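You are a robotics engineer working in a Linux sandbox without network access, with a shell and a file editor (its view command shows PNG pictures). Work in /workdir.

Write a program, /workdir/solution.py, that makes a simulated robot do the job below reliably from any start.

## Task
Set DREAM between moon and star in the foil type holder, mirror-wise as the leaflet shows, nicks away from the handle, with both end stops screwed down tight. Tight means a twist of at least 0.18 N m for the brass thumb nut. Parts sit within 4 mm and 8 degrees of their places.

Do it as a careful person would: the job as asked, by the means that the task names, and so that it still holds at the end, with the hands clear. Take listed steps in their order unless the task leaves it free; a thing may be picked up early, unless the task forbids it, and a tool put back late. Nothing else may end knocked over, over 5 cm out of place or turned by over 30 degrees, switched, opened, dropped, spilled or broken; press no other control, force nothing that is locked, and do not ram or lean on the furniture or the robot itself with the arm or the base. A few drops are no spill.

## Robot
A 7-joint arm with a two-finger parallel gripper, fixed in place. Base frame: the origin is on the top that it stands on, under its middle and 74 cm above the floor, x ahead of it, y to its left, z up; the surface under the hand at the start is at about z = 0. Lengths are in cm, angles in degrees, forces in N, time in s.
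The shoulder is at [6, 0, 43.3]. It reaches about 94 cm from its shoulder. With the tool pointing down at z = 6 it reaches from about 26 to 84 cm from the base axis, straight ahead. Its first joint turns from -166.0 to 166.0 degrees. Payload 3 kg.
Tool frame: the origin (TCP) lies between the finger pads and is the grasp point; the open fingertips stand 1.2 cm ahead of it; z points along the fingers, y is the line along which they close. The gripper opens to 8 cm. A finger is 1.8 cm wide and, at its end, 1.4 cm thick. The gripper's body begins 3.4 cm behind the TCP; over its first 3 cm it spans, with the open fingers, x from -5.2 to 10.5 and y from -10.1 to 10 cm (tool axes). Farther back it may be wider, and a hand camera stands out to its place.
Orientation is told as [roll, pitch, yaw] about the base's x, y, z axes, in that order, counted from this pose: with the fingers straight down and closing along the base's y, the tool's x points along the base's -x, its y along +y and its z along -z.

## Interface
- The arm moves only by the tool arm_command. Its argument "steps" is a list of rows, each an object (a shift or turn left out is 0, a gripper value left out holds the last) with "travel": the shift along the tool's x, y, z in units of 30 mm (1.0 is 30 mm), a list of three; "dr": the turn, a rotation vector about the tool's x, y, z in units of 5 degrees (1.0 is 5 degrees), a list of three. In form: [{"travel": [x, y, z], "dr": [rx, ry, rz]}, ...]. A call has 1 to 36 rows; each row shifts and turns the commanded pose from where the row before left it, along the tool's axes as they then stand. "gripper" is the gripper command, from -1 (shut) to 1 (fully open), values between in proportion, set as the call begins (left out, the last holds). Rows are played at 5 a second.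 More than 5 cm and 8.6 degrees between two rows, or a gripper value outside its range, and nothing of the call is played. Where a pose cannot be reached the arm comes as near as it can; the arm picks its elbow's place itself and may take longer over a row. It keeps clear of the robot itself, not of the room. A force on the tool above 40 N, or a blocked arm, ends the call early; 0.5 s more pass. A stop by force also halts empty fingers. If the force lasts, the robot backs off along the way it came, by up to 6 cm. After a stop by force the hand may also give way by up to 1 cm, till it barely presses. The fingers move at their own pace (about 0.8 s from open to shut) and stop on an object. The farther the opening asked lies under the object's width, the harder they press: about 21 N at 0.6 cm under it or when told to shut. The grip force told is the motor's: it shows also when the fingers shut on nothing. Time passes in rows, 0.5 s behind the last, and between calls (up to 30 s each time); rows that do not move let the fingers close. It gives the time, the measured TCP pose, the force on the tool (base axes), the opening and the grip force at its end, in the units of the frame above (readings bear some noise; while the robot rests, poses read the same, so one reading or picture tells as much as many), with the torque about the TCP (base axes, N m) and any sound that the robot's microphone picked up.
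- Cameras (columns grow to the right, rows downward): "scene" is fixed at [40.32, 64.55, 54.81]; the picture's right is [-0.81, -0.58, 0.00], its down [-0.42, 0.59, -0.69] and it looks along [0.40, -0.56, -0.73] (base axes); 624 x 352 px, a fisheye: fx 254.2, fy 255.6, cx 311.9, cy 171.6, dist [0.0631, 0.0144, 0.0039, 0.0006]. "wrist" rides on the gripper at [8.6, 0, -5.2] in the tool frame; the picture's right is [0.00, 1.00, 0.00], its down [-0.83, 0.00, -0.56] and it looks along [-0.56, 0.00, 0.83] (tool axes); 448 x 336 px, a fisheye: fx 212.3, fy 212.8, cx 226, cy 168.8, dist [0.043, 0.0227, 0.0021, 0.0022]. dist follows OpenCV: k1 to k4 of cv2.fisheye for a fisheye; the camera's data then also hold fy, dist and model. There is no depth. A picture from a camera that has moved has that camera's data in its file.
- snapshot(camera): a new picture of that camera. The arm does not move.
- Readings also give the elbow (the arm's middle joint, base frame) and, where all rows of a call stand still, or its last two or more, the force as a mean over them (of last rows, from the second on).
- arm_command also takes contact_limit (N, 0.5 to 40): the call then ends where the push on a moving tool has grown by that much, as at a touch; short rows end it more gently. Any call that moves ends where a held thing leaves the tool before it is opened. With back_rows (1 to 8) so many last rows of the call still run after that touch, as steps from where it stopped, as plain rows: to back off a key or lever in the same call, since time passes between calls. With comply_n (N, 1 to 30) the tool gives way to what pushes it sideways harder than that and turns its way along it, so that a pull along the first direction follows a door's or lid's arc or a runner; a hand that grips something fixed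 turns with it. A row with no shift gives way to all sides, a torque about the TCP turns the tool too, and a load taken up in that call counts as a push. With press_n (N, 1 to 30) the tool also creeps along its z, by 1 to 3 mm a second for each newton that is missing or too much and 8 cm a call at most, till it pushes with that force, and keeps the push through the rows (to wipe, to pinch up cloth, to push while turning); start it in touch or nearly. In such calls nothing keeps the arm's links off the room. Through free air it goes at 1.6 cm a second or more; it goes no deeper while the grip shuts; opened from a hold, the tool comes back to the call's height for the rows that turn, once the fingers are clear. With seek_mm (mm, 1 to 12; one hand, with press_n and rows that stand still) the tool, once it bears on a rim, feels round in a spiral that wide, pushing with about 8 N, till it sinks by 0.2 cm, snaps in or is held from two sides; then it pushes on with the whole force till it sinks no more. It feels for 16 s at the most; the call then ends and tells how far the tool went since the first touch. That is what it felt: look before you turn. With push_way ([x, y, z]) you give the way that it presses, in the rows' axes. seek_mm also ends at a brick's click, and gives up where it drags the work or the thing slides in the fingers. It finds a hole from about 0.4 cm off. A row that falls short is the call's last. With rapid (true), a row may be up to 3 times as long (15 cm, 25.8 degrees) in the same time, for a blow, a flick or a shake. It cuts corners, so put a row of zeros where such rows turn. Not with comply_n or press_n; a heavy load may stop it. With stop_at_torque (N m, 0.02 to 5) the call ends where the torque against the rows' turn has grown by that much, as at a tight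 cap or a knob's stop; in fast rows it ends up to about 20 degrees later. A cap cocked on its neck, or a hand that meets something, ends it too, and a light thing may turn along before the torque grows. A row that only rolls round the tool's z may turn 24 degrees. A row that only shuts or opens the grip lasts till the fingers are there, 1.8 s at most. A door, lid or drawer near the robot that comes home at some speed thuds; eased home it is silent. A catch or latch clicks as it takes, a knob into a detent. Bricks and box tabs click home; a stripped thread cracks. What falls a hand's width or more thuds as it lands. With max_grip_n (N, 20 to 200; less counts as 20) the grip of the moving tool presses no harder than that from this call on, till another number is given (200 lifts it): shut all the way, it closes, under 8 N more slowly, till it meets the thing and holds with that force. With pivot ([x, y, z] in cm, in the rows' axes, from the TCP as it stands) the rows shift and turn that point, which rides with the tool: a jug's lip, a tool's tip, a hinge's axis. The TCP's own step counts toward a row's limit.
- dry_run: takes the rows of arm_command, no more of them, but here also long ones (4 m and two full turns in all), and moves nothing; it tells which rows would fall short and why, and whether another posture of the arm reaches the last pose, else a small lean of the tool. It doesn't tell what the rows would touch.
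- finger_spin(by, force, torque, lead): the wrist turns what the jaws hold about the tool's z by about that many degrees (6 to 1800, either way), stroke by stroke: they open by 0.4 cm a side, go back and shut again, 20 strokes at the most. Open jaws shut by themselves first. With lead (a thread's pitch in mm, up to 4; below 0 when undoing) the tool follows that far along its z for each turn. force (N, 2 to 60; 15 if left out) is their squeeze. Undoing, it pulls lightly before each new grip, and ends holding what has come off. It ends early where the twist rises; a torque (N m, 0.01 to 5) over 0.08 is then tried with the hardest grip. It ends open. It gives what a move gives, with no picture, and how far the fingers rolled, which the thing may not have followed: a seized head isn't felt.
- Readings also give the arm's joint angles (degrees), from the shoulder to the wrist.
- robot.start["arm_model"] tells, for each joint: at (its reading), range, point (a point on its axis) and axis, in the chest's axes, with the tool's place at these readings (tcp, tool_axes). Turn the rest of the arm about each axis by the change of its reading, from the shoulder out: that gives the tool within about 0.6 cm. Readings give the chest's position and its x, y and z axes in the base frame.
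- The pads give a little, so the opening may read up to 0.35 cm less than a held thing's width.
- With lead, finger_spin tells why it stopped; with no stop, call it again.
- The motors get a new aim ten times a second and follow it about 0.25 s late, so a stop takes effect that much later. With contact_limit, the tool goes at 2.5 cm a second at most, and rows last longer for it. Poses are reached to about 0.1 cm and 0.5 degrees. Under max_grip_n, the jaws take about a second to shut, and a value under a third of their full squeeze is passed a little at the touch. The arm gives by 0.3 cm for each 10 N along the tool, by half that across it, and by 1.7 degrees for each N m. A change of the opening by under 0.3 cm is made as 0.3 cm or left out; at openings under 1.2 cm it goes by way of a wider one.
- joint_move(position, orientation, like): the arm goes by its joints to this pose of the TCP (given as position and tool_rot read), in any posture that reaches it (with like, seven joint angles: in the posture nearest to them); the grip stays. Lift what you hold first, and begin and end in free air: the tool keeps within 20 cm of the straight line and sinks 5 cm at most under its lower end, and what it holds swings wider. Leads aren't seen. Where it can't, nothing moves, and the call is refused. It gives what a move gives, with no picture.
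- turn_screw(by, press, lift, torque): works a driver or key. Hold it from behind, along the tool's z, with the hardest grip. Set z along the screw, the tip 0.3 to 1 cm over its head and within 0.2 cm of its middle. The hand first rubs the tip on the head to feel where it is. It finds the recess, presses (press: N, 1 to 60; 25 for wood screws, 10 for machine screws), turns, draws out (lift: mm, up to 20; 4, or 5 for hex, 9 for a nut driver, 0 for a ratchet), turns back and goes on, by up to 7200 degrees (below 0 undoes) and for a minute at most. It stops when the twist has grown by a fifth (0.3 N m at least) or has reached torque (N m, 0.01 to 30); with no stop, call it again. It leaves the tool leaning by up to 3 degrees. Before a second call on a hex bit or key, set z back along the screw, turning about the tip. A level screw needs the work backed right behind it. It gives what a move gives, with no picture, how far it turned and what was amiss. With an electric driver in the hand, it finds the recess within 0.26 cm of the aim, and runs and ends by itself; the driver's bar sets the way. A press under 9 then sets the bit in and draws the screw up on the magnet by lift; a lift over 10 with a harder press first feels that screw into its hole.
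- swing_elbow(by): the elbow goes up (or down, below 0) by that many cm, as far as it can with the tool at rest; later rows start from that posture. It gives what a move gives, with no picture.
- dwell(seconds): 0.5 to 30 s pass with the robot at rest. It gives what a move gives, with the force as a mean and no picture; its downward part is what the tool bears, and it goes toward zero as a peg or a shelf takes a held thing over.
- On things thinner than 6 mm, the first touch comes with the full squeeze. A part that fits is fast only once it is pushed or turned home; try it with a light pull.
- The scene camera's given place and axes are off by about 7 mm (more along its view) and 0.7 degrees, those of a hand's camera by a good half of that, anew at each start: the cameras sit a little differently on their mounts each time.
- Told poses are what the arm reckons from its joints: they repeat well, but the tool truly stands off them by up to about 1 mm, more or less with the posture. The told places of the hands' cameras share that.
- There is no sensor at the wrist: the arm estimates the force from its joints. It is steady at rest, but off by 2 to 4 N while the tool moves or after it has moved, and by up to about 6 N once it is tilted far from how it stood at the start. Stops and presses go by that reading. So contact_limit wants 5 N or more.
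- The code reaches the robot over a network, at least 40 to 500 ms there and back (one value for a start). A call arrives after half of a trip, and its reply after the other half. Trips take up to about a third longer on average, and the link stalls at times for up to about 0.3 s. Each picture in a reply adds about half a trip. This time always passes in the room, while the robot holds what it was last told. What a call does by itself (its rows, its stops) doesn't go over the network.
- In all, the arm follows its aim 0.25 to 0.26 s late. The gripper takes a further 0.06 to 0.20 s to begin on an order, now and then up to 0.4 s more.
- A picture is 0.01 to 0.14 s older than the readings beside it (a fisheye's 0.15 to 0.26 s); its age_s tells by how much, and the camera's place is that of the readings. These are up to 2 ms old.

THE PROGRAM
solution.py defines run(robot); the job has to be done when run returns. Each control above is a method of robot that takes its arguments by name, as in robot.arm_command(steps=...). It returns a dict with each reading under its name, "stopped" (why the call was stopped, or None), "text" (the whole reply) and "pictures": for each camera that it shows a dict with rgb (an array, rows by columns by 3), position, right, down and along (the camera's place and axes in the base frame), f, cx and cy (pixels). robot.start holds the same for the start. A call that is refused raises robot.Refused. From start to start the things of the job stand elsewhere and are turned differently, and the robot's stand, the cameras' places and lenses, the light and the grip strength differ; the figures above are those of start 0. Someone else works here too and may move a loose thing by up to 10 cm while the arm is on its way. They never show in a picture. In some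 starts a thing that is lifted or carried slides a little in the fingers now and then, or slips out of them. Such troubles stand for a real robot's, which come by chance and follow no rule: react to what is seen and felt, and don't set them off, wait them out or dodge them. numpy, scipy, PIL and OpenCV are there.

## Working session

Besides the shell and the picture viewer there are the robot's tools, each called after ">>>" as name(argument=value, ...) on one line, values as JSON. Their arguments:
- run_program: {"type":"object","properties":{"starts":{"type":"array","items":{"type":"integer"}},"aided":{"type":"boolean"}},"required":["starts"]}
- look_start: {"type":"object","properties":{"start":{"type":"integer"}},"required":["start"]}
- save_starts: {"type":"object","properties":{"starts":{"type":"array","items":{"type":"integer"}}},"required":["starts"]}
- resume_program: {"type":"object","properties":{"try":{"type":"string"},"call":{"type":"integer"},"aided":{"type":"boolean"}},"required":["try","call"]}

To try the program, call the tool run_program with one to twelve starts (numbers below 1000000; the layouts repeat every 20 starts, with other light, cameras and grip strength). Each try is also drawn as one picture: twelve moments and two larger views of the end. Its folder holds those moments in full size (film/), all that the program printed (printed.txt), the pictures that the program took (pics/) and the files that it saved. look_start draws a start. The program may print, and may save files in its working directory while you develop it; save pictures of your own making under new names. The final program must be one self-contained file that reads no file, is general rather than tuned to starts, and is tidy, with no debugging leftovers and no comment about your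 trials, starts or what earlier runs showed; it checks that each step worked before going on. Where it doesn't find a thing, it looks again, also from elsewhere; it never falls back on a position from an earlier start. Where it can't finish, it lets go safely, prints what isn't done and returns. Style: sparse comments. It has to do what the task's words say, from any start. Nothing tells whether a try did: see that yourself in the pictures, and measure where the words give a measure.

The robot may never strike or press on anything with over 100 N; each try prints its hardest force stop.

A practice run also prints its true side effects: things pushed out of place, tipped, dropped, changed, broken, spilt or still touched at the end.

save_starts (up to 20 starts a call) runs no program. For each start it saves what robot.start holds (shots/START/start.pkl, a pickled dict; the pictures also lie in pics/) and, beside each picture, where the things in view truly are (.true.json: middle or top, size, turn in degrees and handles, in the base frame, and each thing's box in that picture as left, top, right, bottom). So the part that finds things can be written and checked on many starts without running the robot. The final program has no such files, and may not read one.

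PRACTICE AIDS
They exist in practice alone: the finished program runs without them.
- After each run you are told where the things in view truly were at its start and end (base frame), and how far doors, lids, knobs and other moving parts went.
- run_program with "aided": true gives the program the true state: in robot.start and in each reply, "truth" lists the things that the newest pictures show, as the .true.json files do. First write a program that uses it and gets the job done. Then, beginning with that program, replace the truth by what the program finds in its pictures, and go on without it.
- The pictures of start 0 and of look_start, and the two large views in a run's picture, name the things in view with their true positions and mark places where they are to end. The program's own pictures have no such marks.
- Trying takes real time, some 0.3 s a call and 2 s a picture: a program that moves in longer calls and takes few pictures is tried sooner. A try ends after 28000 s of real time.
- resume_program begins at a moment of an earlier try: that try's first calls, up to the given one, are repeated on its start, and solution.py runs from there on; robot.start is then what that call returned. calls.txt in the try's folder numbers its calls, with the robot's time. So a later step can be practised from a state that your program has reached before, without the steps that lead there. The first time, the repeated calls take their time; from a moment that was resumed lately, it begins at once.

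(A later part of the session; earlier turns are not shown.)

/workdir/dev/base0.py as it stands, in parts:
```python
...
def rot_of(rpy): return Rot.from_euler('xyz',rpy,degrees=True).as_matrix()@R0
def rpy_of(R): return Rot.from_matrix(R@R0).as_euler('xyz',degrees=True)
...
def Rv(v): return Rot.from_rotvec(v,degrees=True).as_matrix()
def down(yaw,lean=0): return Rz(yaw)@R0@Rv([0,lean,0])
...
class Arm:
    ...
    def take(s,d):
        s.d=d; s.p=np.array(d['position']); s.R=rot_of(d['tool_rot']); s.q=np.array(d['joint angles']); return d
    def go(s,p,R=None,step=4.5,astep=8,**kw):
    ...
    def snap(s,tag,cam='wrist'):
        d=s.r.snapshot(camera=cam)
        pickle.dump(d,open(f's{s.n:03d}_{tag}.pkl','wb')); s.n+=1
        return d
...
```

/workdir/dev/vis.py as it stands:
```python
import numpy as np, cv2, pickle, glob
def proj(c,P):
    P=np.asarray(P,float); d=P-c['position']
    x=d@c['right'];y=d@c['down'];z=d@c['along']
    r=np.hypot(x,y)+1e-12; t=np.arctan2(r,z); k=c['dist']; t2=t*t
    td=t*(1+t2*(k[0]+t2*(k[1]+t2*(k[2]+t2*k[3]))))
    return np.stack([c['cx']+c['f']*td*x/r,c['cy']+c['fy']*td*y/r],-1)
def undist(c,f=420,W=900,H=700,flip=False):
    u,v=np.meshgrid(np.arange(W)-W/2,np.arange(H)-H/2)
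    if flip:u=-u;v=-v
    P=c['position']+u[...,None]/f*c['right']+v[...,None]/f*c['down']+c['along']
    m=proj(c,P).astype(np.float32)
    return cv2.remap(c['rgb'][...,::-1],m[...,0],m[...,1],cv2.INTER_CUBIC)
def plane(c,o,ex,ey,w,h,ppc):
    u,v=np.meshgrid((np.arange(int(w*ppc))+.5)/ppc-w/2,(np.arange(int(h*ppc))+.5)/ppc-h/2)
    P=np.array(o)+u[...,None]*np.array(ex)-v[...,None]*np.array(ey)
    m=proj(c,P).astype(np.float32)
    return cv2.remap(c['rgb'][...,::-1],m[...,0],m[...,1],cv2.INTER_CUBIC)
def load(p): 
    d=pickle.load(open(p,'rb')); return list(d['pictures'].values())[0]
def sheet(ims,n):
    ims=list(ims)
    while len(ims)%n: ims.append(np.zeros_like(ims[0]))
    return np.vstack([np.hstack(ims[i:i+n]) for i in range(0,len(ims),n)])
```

View /workdir/v/a.png

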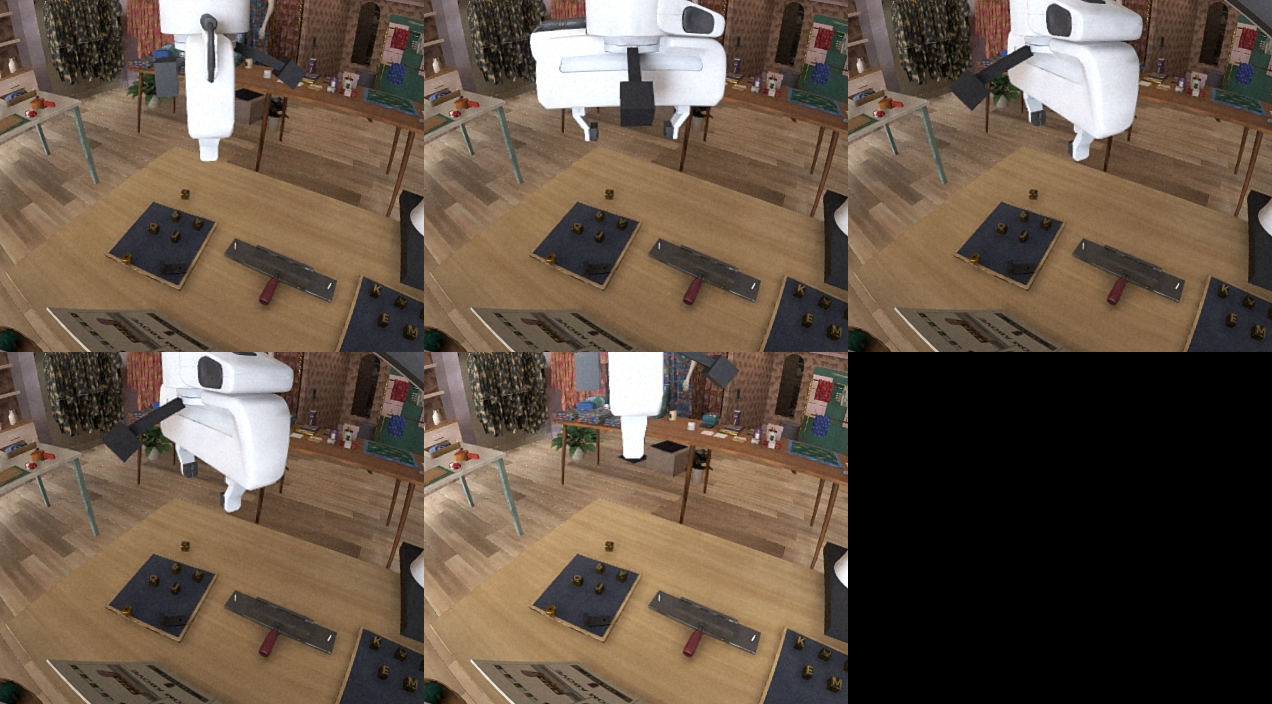

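View /workdir/v/b.png

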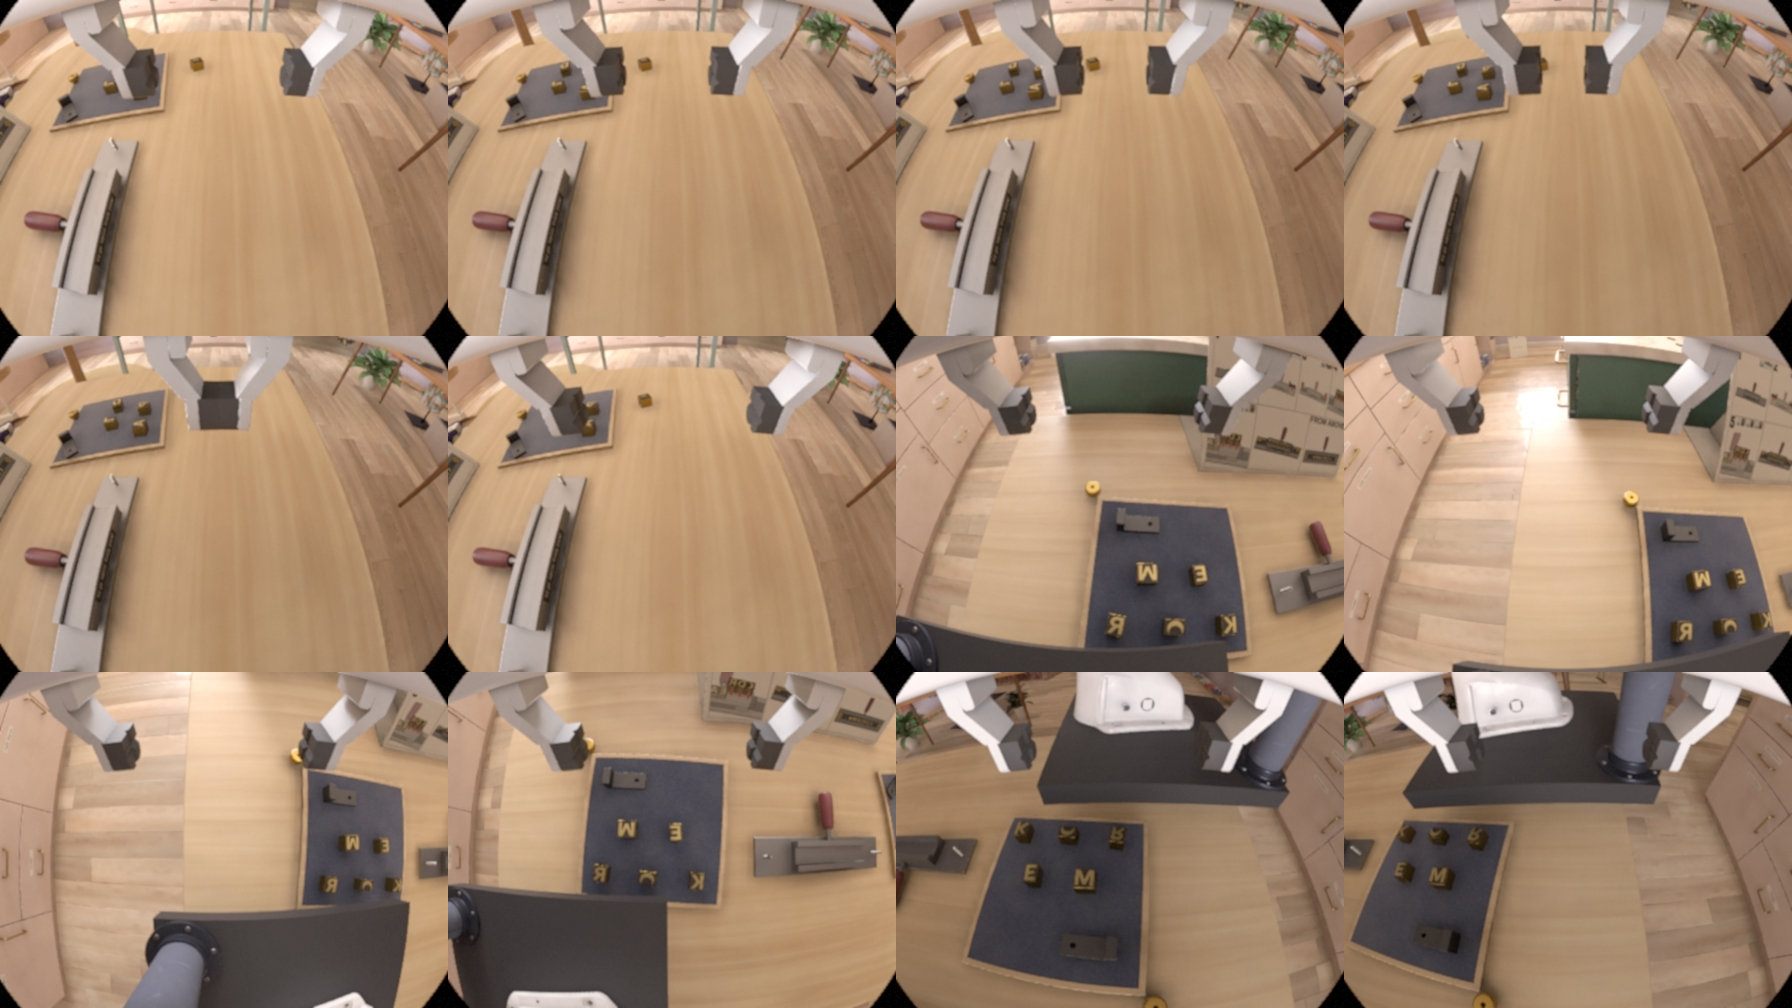

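```bash
cd /workdir/dev; cat > t1.py <<'E'
from vis import *
from base0 import *
F=sorted(glob.glob('../runs/004_start7/s0*.pkl'))
C=[load(f) for f in F]
def grid(im,w,h,ppc,ox,oy,st=1,lab=2):
    im=im.copy()
    for x in range(int(ox-w/2),int(ox+w/2)+1):
      for y in range(int(oy-h/2),int(oy+h/2)+1):
        if x%st or y%st: continue
        u=int((x-ox+w/2)*ppc);v=int((h/2-(y-oy))*ppc)
        cv2.circle(im,(u,v),2 if x%5==0 and y%5==0 else 1,(0,0,255),-1)
        if x%5==0 and y%5==0: cv2.putText(im,f'{x},{y}',(u+2,v-2),0,.35,(0,255,0))
    return im
R=rot_of([0.3,0.4,35.1]);p=np.array([54.31,41.69,42.1])
a=grid(plane(C[0],p-6*R[:,2],R[:,0],-R[:,2],26,18,30),26,18,30,0,6)
R=rot_of([0.2,-0.4,-55.3]);p=np.array([54.23,41.66,41.96])
b=grid(plane(C[1],p-6*R[:,2],-R[:,1],-R[:,2],26,18,30),26,18,30,0,6)
g=lambda i:(255*(i/255.)**.6).astype(np.uint8)
c=grid(g(plane(C[13],[0,15,6],[1,0,0],[0,1,0],65,30,12)),65,30,12,0,15)
d=grid(g(plane(C[14],[0,15,6],[1,0,0],[0,1,0],65,30,12)),65,30,12,0,15)
e=grid(g(plane(C[15],[0,18,8],[1,0,0],[0,0,1],65,20,12)),65,20,12,0,8)
f=grid(g(plane(C[16],[0,18,8],[1,0,0],[0,0,1],65,20,12)),65,20,12,0,8)
cv2.imwrite('../v/a.png',np.vstack([np.hstack([a,b]),np.hstack([c,d]),np.hstack([e,f])]))
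import pickle
for s in range(20):
    d=pickle.load(open(f'../shots/{s}/start.pkl','rb')); c=d['pictures']['wrist']; R=rot_of(d['tool_rot'])
    if s%4==0:print(c['f'],c['fy'],c['cx'],c['cy'],c['dist'],(R.T@(c['position']-d['position'])).round(2),(R.T@c['along']).round(4),(R.T@c['right']).round(4),d['arm_model']['range'][5:])
E
python3 t1.py
```

```text
212.3 212.8 226.0 168.8 [0.043  0.0227 0.0021 0.0022] [ 8.71  0.03 -5.19] [-5.621e-01  2.000e-04  8.270e-01] [-4.e-04  1.e+00 -4.e-04] [[-33.0, 179.0], [-209.0, 119.0]]
212.3 212.8 226.0 168.8 [0.043  0.0227 0.0021 0.0022] [ 8.63 -0.07 -5.2 ] [-5.621e-01  2.000e-04  8.271e-01] [1.4e-03 1.0e+00 7.0e-04] [[-33.0, 179.0], [-209.0, 119.0]]
212.3 212.8 226.0 168.8 [0.043  0.0227 0.0021 0.0022] [ 8.55  0.03 -5.18] [-5.625e-01  5.000e-04  8.267e-01] [-7.e-04  1.e+00 -1.e-03] [[-33.0, 179.0], [-209.0, 119.0]]
212.3 212.8 226.0 168.8 [0.043  0.0227 0.0021 0.0022] [ 8.64  0.07 -5.18] [-5.630e-01  1.000e-04  8.265e-01] [3.e-04 1.e+00 2.e-04] [[-33.0, 179.0], [-209.0, 119.0]]
212.3 212.8 226.0 168.8 [0.043  0.0227 0.0021 0.0022] [ 8.6   0.01 -5.21] [-5.633e-01 -2.000e-04  8.264e-01] [-0.0021  1.     -0.0011] [[-33.0, 179.0], [-209.0, 119.0]]
```

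View /workdir/v/a.png

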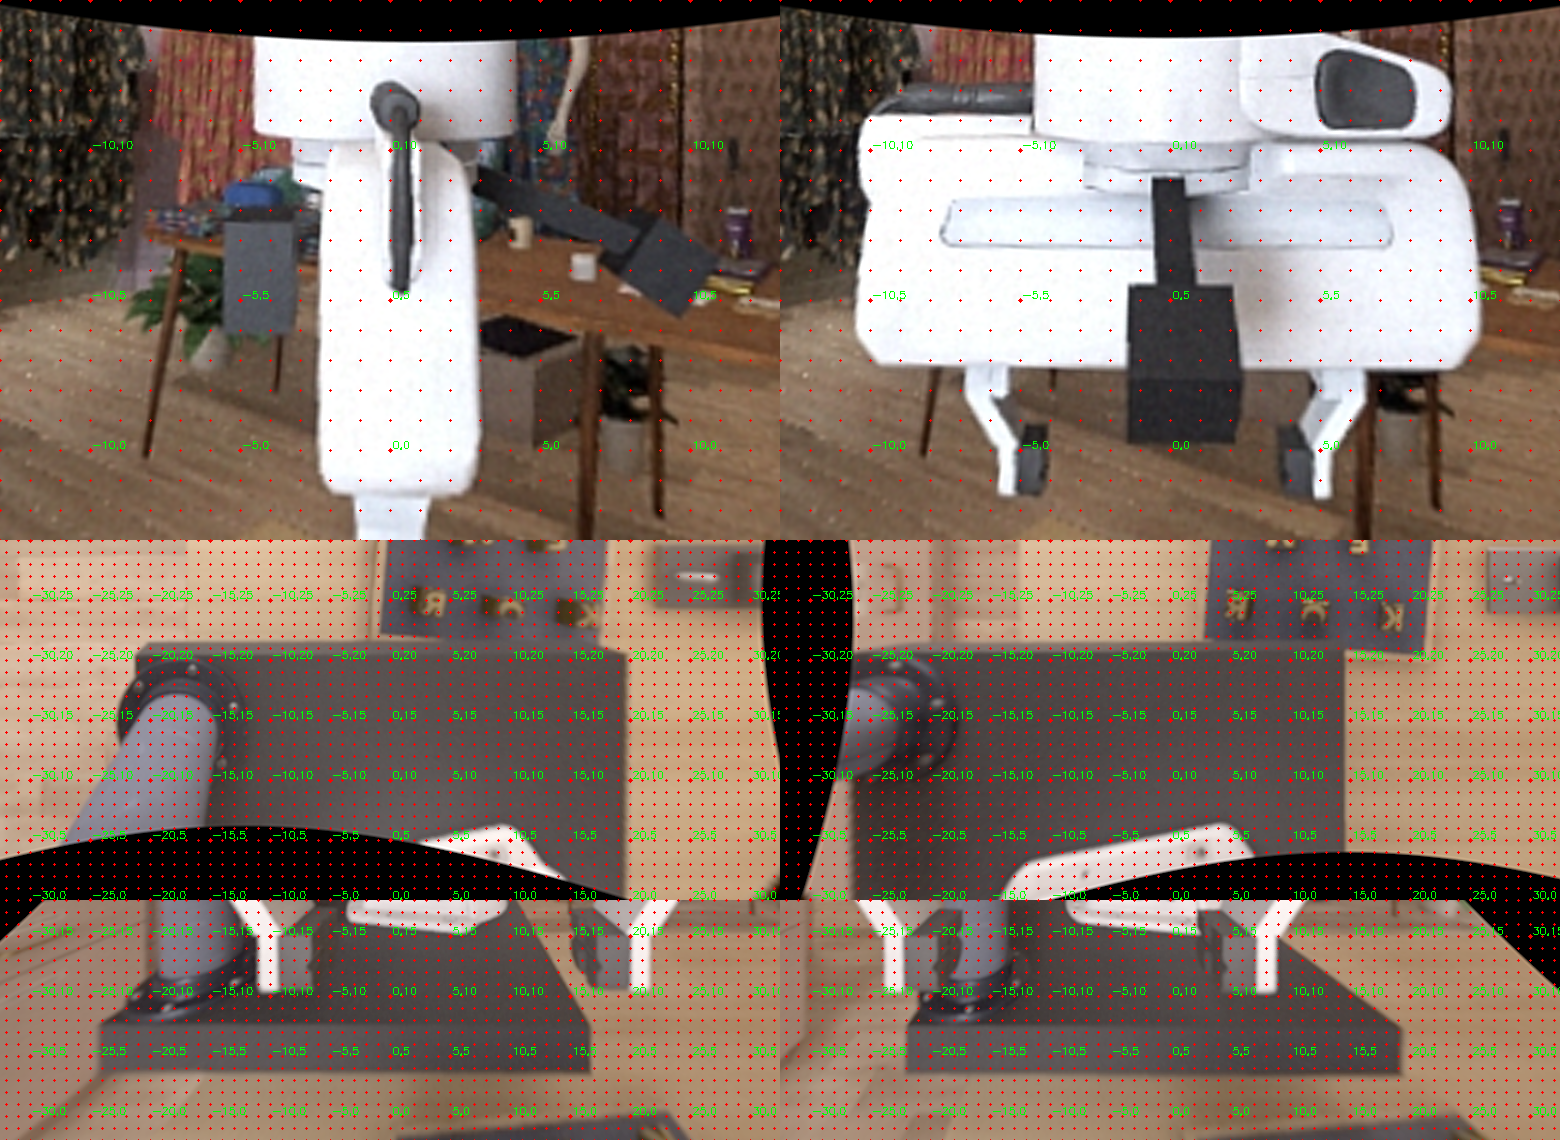

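```bash
cd /workdir
cat dev/base0.py > solution.py; cat >> solution.py <<'E'
import sys,time,re
def run(robot):
    sys.stdout=open('log.txt','w',buffering=1)
    a=Arm(robot)
    sc=robot.start['pictures']['scene']
    a.go([20,40,38],down(0))
    a.go([54,42,42],down(60))
    for yaw in (125,150,100):
        a.go([54,42,42],down(yaw,-30)); a.snap('hand','scene')
    a.go([45,20,25],down(45))
    aim=[a.p.copy(),a.R.copy()]
    rng=np.random.default_rng(0)
    for i in range(24):
        p=np.array([45,20,20.])+rng.uniform(-3,3,3); R=down(45+rng.uniform(-8,8),rng.uniform(-4,4))
        rv=Rot.from_matrix(aim[1].T@R).as_rotvec(degrees=True); n=3; rows=[];Rc=aim[1]
        for k in range(n):
            rows.append(dict(travel=list(Rc.T@(p-aim[0])/n/3),dr=list(rv/n/5))); Rc=Rc@Rv(rv/n)
        a.take(robot.arm_command(steps=rows+[{}]*(i%2*2))); aim=[p,R]
        print('err',(a.p-p).round(2),Rot.from_matrix(a.R@R.T).as_rotvec(degrees=True).round(1))
    a.go([20,40,25],down(90))
    def probe(p,R,dv):
        rv=Rot.from_matrix(a.R.T@R).as_rotvec(degrees=True)
        t=time.time()
        d=robot.dry_run(steps=[dict(travel=list(a.R.T@(np.array(p)-a.p)/3),dr=list(rv/5))]+[dict(travel=list(R.T@np.array(dv)/3))]*35)
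        s=d.get('would fall short') or d['text']
        m=re.search(r'rows? (\d+)',s)
        k=int(m.group(1)) if m else 99
        print('probe',p,rpy_of(R).round(),'last ok',(np.array(p)+(k-2)*np.array(dv)).round(2),s[:20],'..',s[s.find('('):][:70],round(time.time()-t,1))
    for yaw in (90,-90,0):
        try: a.take(robot.joint_move(position=[-6,40,22],orientation=[0,0,yaw],like=[107,0,0,160,0,20,107-yaw%360]))
        except robot.Refused as e: print(e)
        print(a.q)
        if yaw==90:
            for lean in (0,20,30,40,50):
                probe([-8,36,3],down(yaw,lean),[0,-.5,0])
                probe([-18,36,3],down(yaw,lean),[0,-.5,0])
            probe([-8,28,12],down(yaw),[0,0,-.25])
            probe([-8,26,10],down(yaw,20),[0,0,-.25])
            for lean in (20,30,40): probe([8,36,3],down(yaw,lean),[0,-.5,0])
        elif yaw==-90:
            for lean in (0,-10,-20,-30):
                for x in (8,-8,-18): probe([x,30,3],down(yaw,lean),[0,-.3,0])
        else:
            probe([-8,38,3],down(0),[0,-.25,0]); probe([-8,30,14],down(0),[0,0,-.25])
E
```

```text
(no output)
```

>>> run_program(starts=[7])

```text
start 7: the program ran to its end; ended at 77 s after 66 calls; force stops 0; side effects: none; picture: runs/005_start7/film.png
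truly, at the start (base frame, cm): foil type holder middle [43.0, 30.0, 1.7], turned 0.0 degrees; star ornament middle [79.6, 15.5, 1.2], turned -154.0 degrees; brass letter m middle [8.9, 30.4, 2.4], turned 178.0 degrees; brass letter a middle [68.2, 25.0, 2.4], turned 2.0 degrees; brass letter e middle [15.9, 29.8, 2.4], turned 1.0 degrees; brass letter r middle [4.9, 24.0, 2.4], turned -11.0 degrees; brass letter d middle [77.6, 33.2, 2.4], turned -76.0 degrees; moon ornament middle [11.8, 23.4, 2.4], turned 82.0 degrees; black end stop middle [8.2, 38.3, 2.5], turned -5.0 degrees; black end stop middle [65.4, 40.2, 2.5], turned -141.0 degrees; brass thumb nut middle [1.0, 45.1, 1.0], turned -147.0 degrees; brass thumb nut middle [76.6, 44.9, 2.2], turned 150.0 degrees; first type board middle [12.4, 30.9, 0.6], turned -5.0 degrees; brass letter k middle [18.8, 22.9, 2.4], turned -5.0 degrees; foil type leaflet middle [41.9, 60.1, 13.3], turned 1.0 degrees; dollar coin middle [18.0, 79.0, 18.1], turned -90.0 degrees
truly, at the end (base frame, cm): foil type holder middle [43.0, 30.0, 1.7], turned 0.0 degrees; star ornament middle [79.6, 15.5, 1.2], turned -154.0 degrees; brass letter m middle [8.9, 30.4, 2.4], turned 178.0 degrees; brass letter a middle [68.2, 25.0, 2.4], turned 2.0 degrees; brass letter e middle [15.9, 29.8, 2.4], turned 1.0 degrees; brass letter r middle [4.9, 24.0, 2.4], turned -11.0 degrees; brass letter d middle [77.6, 33.2, 2.4], turned -76.0 degrees; moon ornament middle [11.8, 23.4, 2.4], turned 82.0 degrees; black end stop middle [8.2, 38.3, 2.5], turned -5.0 degrees; black end stop middle [65.4, 40.2, 2.5], turned -141.0 degrees; brass thumb nut middle [1.0, 45.1, 1.0], turned -147.0 degrees; brass thumb nut middle [76.6, 44.9, 2.2],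 turned 150.0 degrees; first type board middle [12.4, 30.9, 0.6], turned -5.0 degrees; brass letter k middle [18.8, 22.9, 2.4], turned -5.0 degrees
```

```bash
cd /workdir; grep -v '^go' runs/005*/log.txt; grep '^go' runs/005*/log.txt | sed -n 3,5p; cd dev; python3 -c "
from vis import *
F=sorted(glob.glob('../runs/005_start7/s0*.pkl'))
C=[load(f) for f in F]
cv2.imwrite('../v/a.png',cv2.resize(sheet([c['rgb'][:200,180:-180,::-1] for c in C[:5]],3),None,fx=2,fy=2,interpolation=cv2.INTER_CUBIC))
"
```

```text
err [ 0.01  0.09 -0.06] [0.2 0.3 0. ]
err [ 0.01  0.04 -0.06] [0.2 0.2 0.2]
err [ 0.02  0.06 -0.03] [0.4 0.4 0.2]
err [-0.03  0.06  0.01] [-0.   0.   0.2]
err [-0.02 -0.02 -0.04] [0.4 0.1 0. ]
err [0.01 0.06 0.  ] [ 0.3  0.4 -0.1]
err [ 0.04  0.03 -0.03] [ 0.1  0.4 -0.1]
err [-0.01  0.04 -0.01] [0.  0.1 0.3]
err [ 0.05 -0.    0.  ] [0.2 0.4 0.1]
err [-0.04  0.08 -0.06] [-0.   0.   0.2]
err [ 0.05  0.03 -0.03] [0.2 0.3 0.3]
err [ 0.04  0.05 -0.03] [-0.   0.3  0.2]
err [-0.05  0.09 -0.09] [0.3 0.3 0.1]
err [ 0.02  0.03 -0.05] [0.3 0.4 0.3]
err [-0.03  0.07 -0.  ] [0.2 0.3 0.1]
err [-0.    0.03 -0.04] [0.2 0.3 0.1]
err [-0.01  0.04 -0.04] [ 0.2  0.4 -0.1]
err [-0.01 -0.01  0.01] [0.2 0.2 0.2]
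err [0.03 0.1  0.04] [-0.   0.4  0.2]
err [-0.02  0.07 -0.02] [-0.   0.2 -0.1]
err [-0.01  0.03  0.01] [0.3 0.2 0.2]
err [-0.05  0.06 -0.03] [-0.1  0.2  0.4]
err [-0.05  0.05 -0.09] [0.1 0.1 0.2]
err [-0.07  0.05 -0.01] [ 0.1  0.3 -0.1]
[100.2   3.    6.4 153.1  -1.4  23.9  17.6]
probe [-8, 36, 3] [ 0.  0. 90.] last ok [-8.  32.5  3. ] row 9, 10, 11, 12, 1 .. (row 9: the arm would meet the robot's body; short by 0.6 cm and 0.0 d 0.5
probe [-18, 36, 3] [ 0.  0. 90.] last ok [-18.  33.   3.] row 8, 9, 10, 11, 12 .. (row 8: the arm would meet the robot's body; short by 0.4 cm and 0.0 d 0.5
probe [-8, 36, 3] [ 0. 20. 90.] last ok [-8. 22.  3.] row 30, 31, 32, 33,  .. (row 30: the arm would meet the robot's body; short by 0.6 cm and 0.0  0.4
probe [-18, 36, 3] [ 0. 20. 90.] last ok [-18.  28.   3.] row 18, 19, 20, 21,  .. (row 18: the arm would meet the robot's body; short by 0.3 cm and 0.0  0.4
probe [-8, 36, 3] [-0. 30. 90.] last ok [-8.  21.5  3. ] row 31, 32, 33, 34,  .. (row 31: the arm would meet the robot's body; short by 0.3 cm and 0.0  0.3
probe [-18, 36, 3] [-0. 30. 90.] last ok [-18.  26.   3.] row 22, 23, 24, 25,  .. (row 22: the arm would meet the robot's body; short by 0.4 cm and 0.0  0.4
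probe [-8, 36, 3] [-0. 40. 90.] last ok [-8.  20.5  3. ] row 33, 34, 35, 36 ( .. (row 33: the arm would meet the robot's body; short by 0.6 cm and 0.0  0.4
probe [-18, 36, 3] [-0. 40. 90.] last ok [-18.  24.   3.] row 26, 27, 28, 29,  .. (row 26: the arm would meet the robot's body; short by 0.6 cm and 0.0  0.4
probe [-8, 36, 3] [ 0. 50. 90.] last ok [-8. 20.  3.] row 34, 35, 36 (row  .. (row 34: the arm would meet the robot's body; short by 0.3 cm and 0.0  0.4
probe [-18, 36, 3] [ 0. 50. 90.] last ok [-18.  22.   3.] row 30, 31, 32, 33,  .. (row 30: the arm would meet the robot's body; short by 0.7 cm and 0.0  0.4
probe [-8, 28, 12] [ 0.  0. 90.] last ok [-8.   28.    5.25] row 29, 30, 31, 32,  .. (row 29: the arm would meet the robot's body; short by 0.5 cm and 0.0  0.3
probe [-8, 26, 10] [ 0. 20. 90.] last ok [-8.   26.    2.25] row 33, 34, 35, 36 ( .. (row 33: the arm would meet the robot's body; short by 0.4 cm and 0.0  0.6
probe [8, 36, 3] [ 0. 20. 90.] last ok [ 8. 22.  3.] row 30, 31, 32, 33,  .. (row 30: the arm would meet the robot's body; short by 0.6 cm and 0.0  0.4
probe [8, 36, 3] [-0. 30. 90.] last ok [ 8.  21.5  3. ] row 31, 32, 33, 34,  .. (row 31: the arm would meet the robot's body; short by 0.4 cm and 0.0  0.4
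probe [8, 36, 3] [-0. 40. 90.] last ok [ 8.  20.5  3. ] row 33, 34, 35, 36 ( .. (row 33: the arm would meet the robot's body; short by 0.6 cm and 0.0  0.4
[  97.8    2.9    8.7  153.1   -0.9   24.  -162.9]
probe [8, 30, 3] [  0.   0. -90.] last ok [ 8. 27.  3.] row 12, 13, 14, 15,  .. (row 12: the arm would meet the robot's body; short by 0.3 cm and 0.0  0.7
probe [-8, 30, 3] [  0.   0. -90.] last ok [-8.  26.7  3. ] row 13, 14, 15, 16,  .. (row 13: the arm would meet the robot's body; short by 0.6 cm and 0.0  0.4
probe [-18, 30, 3] [  0.   0. -90.] last ok [-18.   26.7   3. ] row 13, 14, 15, 16,  .. (row 13: the arm would meet the robot's body; short by 0.5 cm and 0.0  0.4
probe [8, 30, 3] [  0. -10. -90.] last ok [ 8.  26.1  3. ] row 15, 16, 17, 18,  .. (row 15: the arm would meet the robot's body; short by 0.4 cm and 0.0  0.4
probe [-8, 30, 3] [  0. -10. -90.] last ok [-8.  26.1  3. ] row 15, 16, 17, 18,  .. (row 15: the arm would meet the robot's body; short by 0.3 cm and 0.0  0.4
probe [-18, 30, 3] [  0. -10. -90.] last ok [-18.   26.1   3. ] row 15, 16, 17, 18,  .. (row 15: the arm would meet the robot's body; short by 0.3 cm and 0.0  0.4
probe [8, 30, 3] [  0. -20. -90.] last ok [ 8.  24.9  3. ] row 19, 20, 21, 22,  .. (row 19: the arm would meet the robot's body; short by 0.5 cm and 0.0  0.4
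probe [-8, 30, 3] [  0. -20. -90.] last ok [-8.  24.9  3. ] row 19, 20, 21, 22,  .. (row 19: the arm would meet the robot's body; short by 0.5 cm and 0.0  0.4
probe [-18, 30, 3] [  0. -20. -90.] last ok [-18.   24.9   3. ] row 19, 20, 21, 22,  .. (row 19: the arm would meet the robot's body; short by 0.6 cm and 0.0  0.4
probe [8, 30, 3] [ -0. -30. -90.] last ok [ 8. 24.  3.] row 22, 23, 24, 25,  .. (row 22: the arm would meet the robot's body; short by 0.4 cm and 0.0  0.4
probe [-8, 30, 3] [ -0. -30. -90.] last ok [-8. 24.  3.] row 22, 23, 24, 25,  .. (row 22: the arm would meet the robot's body; short by 0.3 cm and 0.0  0.4
probe [-18, 30, 3] [ -0. -30. -90.] last ok [-18.   23.7   3. ] row 23, 24, 25, 26,  .. (row 23: the arm would meet the robot's body; short by 0.6 cm and 0.0  0.4
[100.1   3.    6.4 153.1  -1.4  23.9 107.8]
probe [-8, 38, 3] [0. 0. 0.] last ok [-8. 32.  3.] row 26, 27, 28, 29,  .. (row 26: the arm would meet the robot's body; short by 0.5 cm and 0.0  0.6
probe [-8, 30, 14] [0. 0. 0.] last ok [-8.   30.   14.25] row 1, 2, 3, 4, 5, 6 .. (row 1: the arm would meet the robot's body; short by 4.3 cm and 0.0 d 0.6
go [54. 42. 42.] [  0. -30. 125.] -> [53.98, 42.03, 41.99] [-0.3, -30.2, 125.0] None [-0.4, -0.1, -1.6] [39.6, 16.7, -6.8, 100.4, 35.0, 68.0, -106.8] []
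go [54. 42. 42.] [  0. -30. 150.] -> [54.08, 41.93, 42.01] [0.3, -29.7, 149.5] None [0.6, -0.2, -2.6] [38.8, 24.6, -7.0, 86.7, 29.0, 84.8, -124.3] []
go [54. 42. 42.] [  0. -30. 100.] -> [53.96, 42.01, 41.93] [0.4, -30.2, 100.0] None [1.1, 0.8, -1.3] [43.8, 10.8, -8.6, 111.0, 38.1, 51.3, -87.1] []
```

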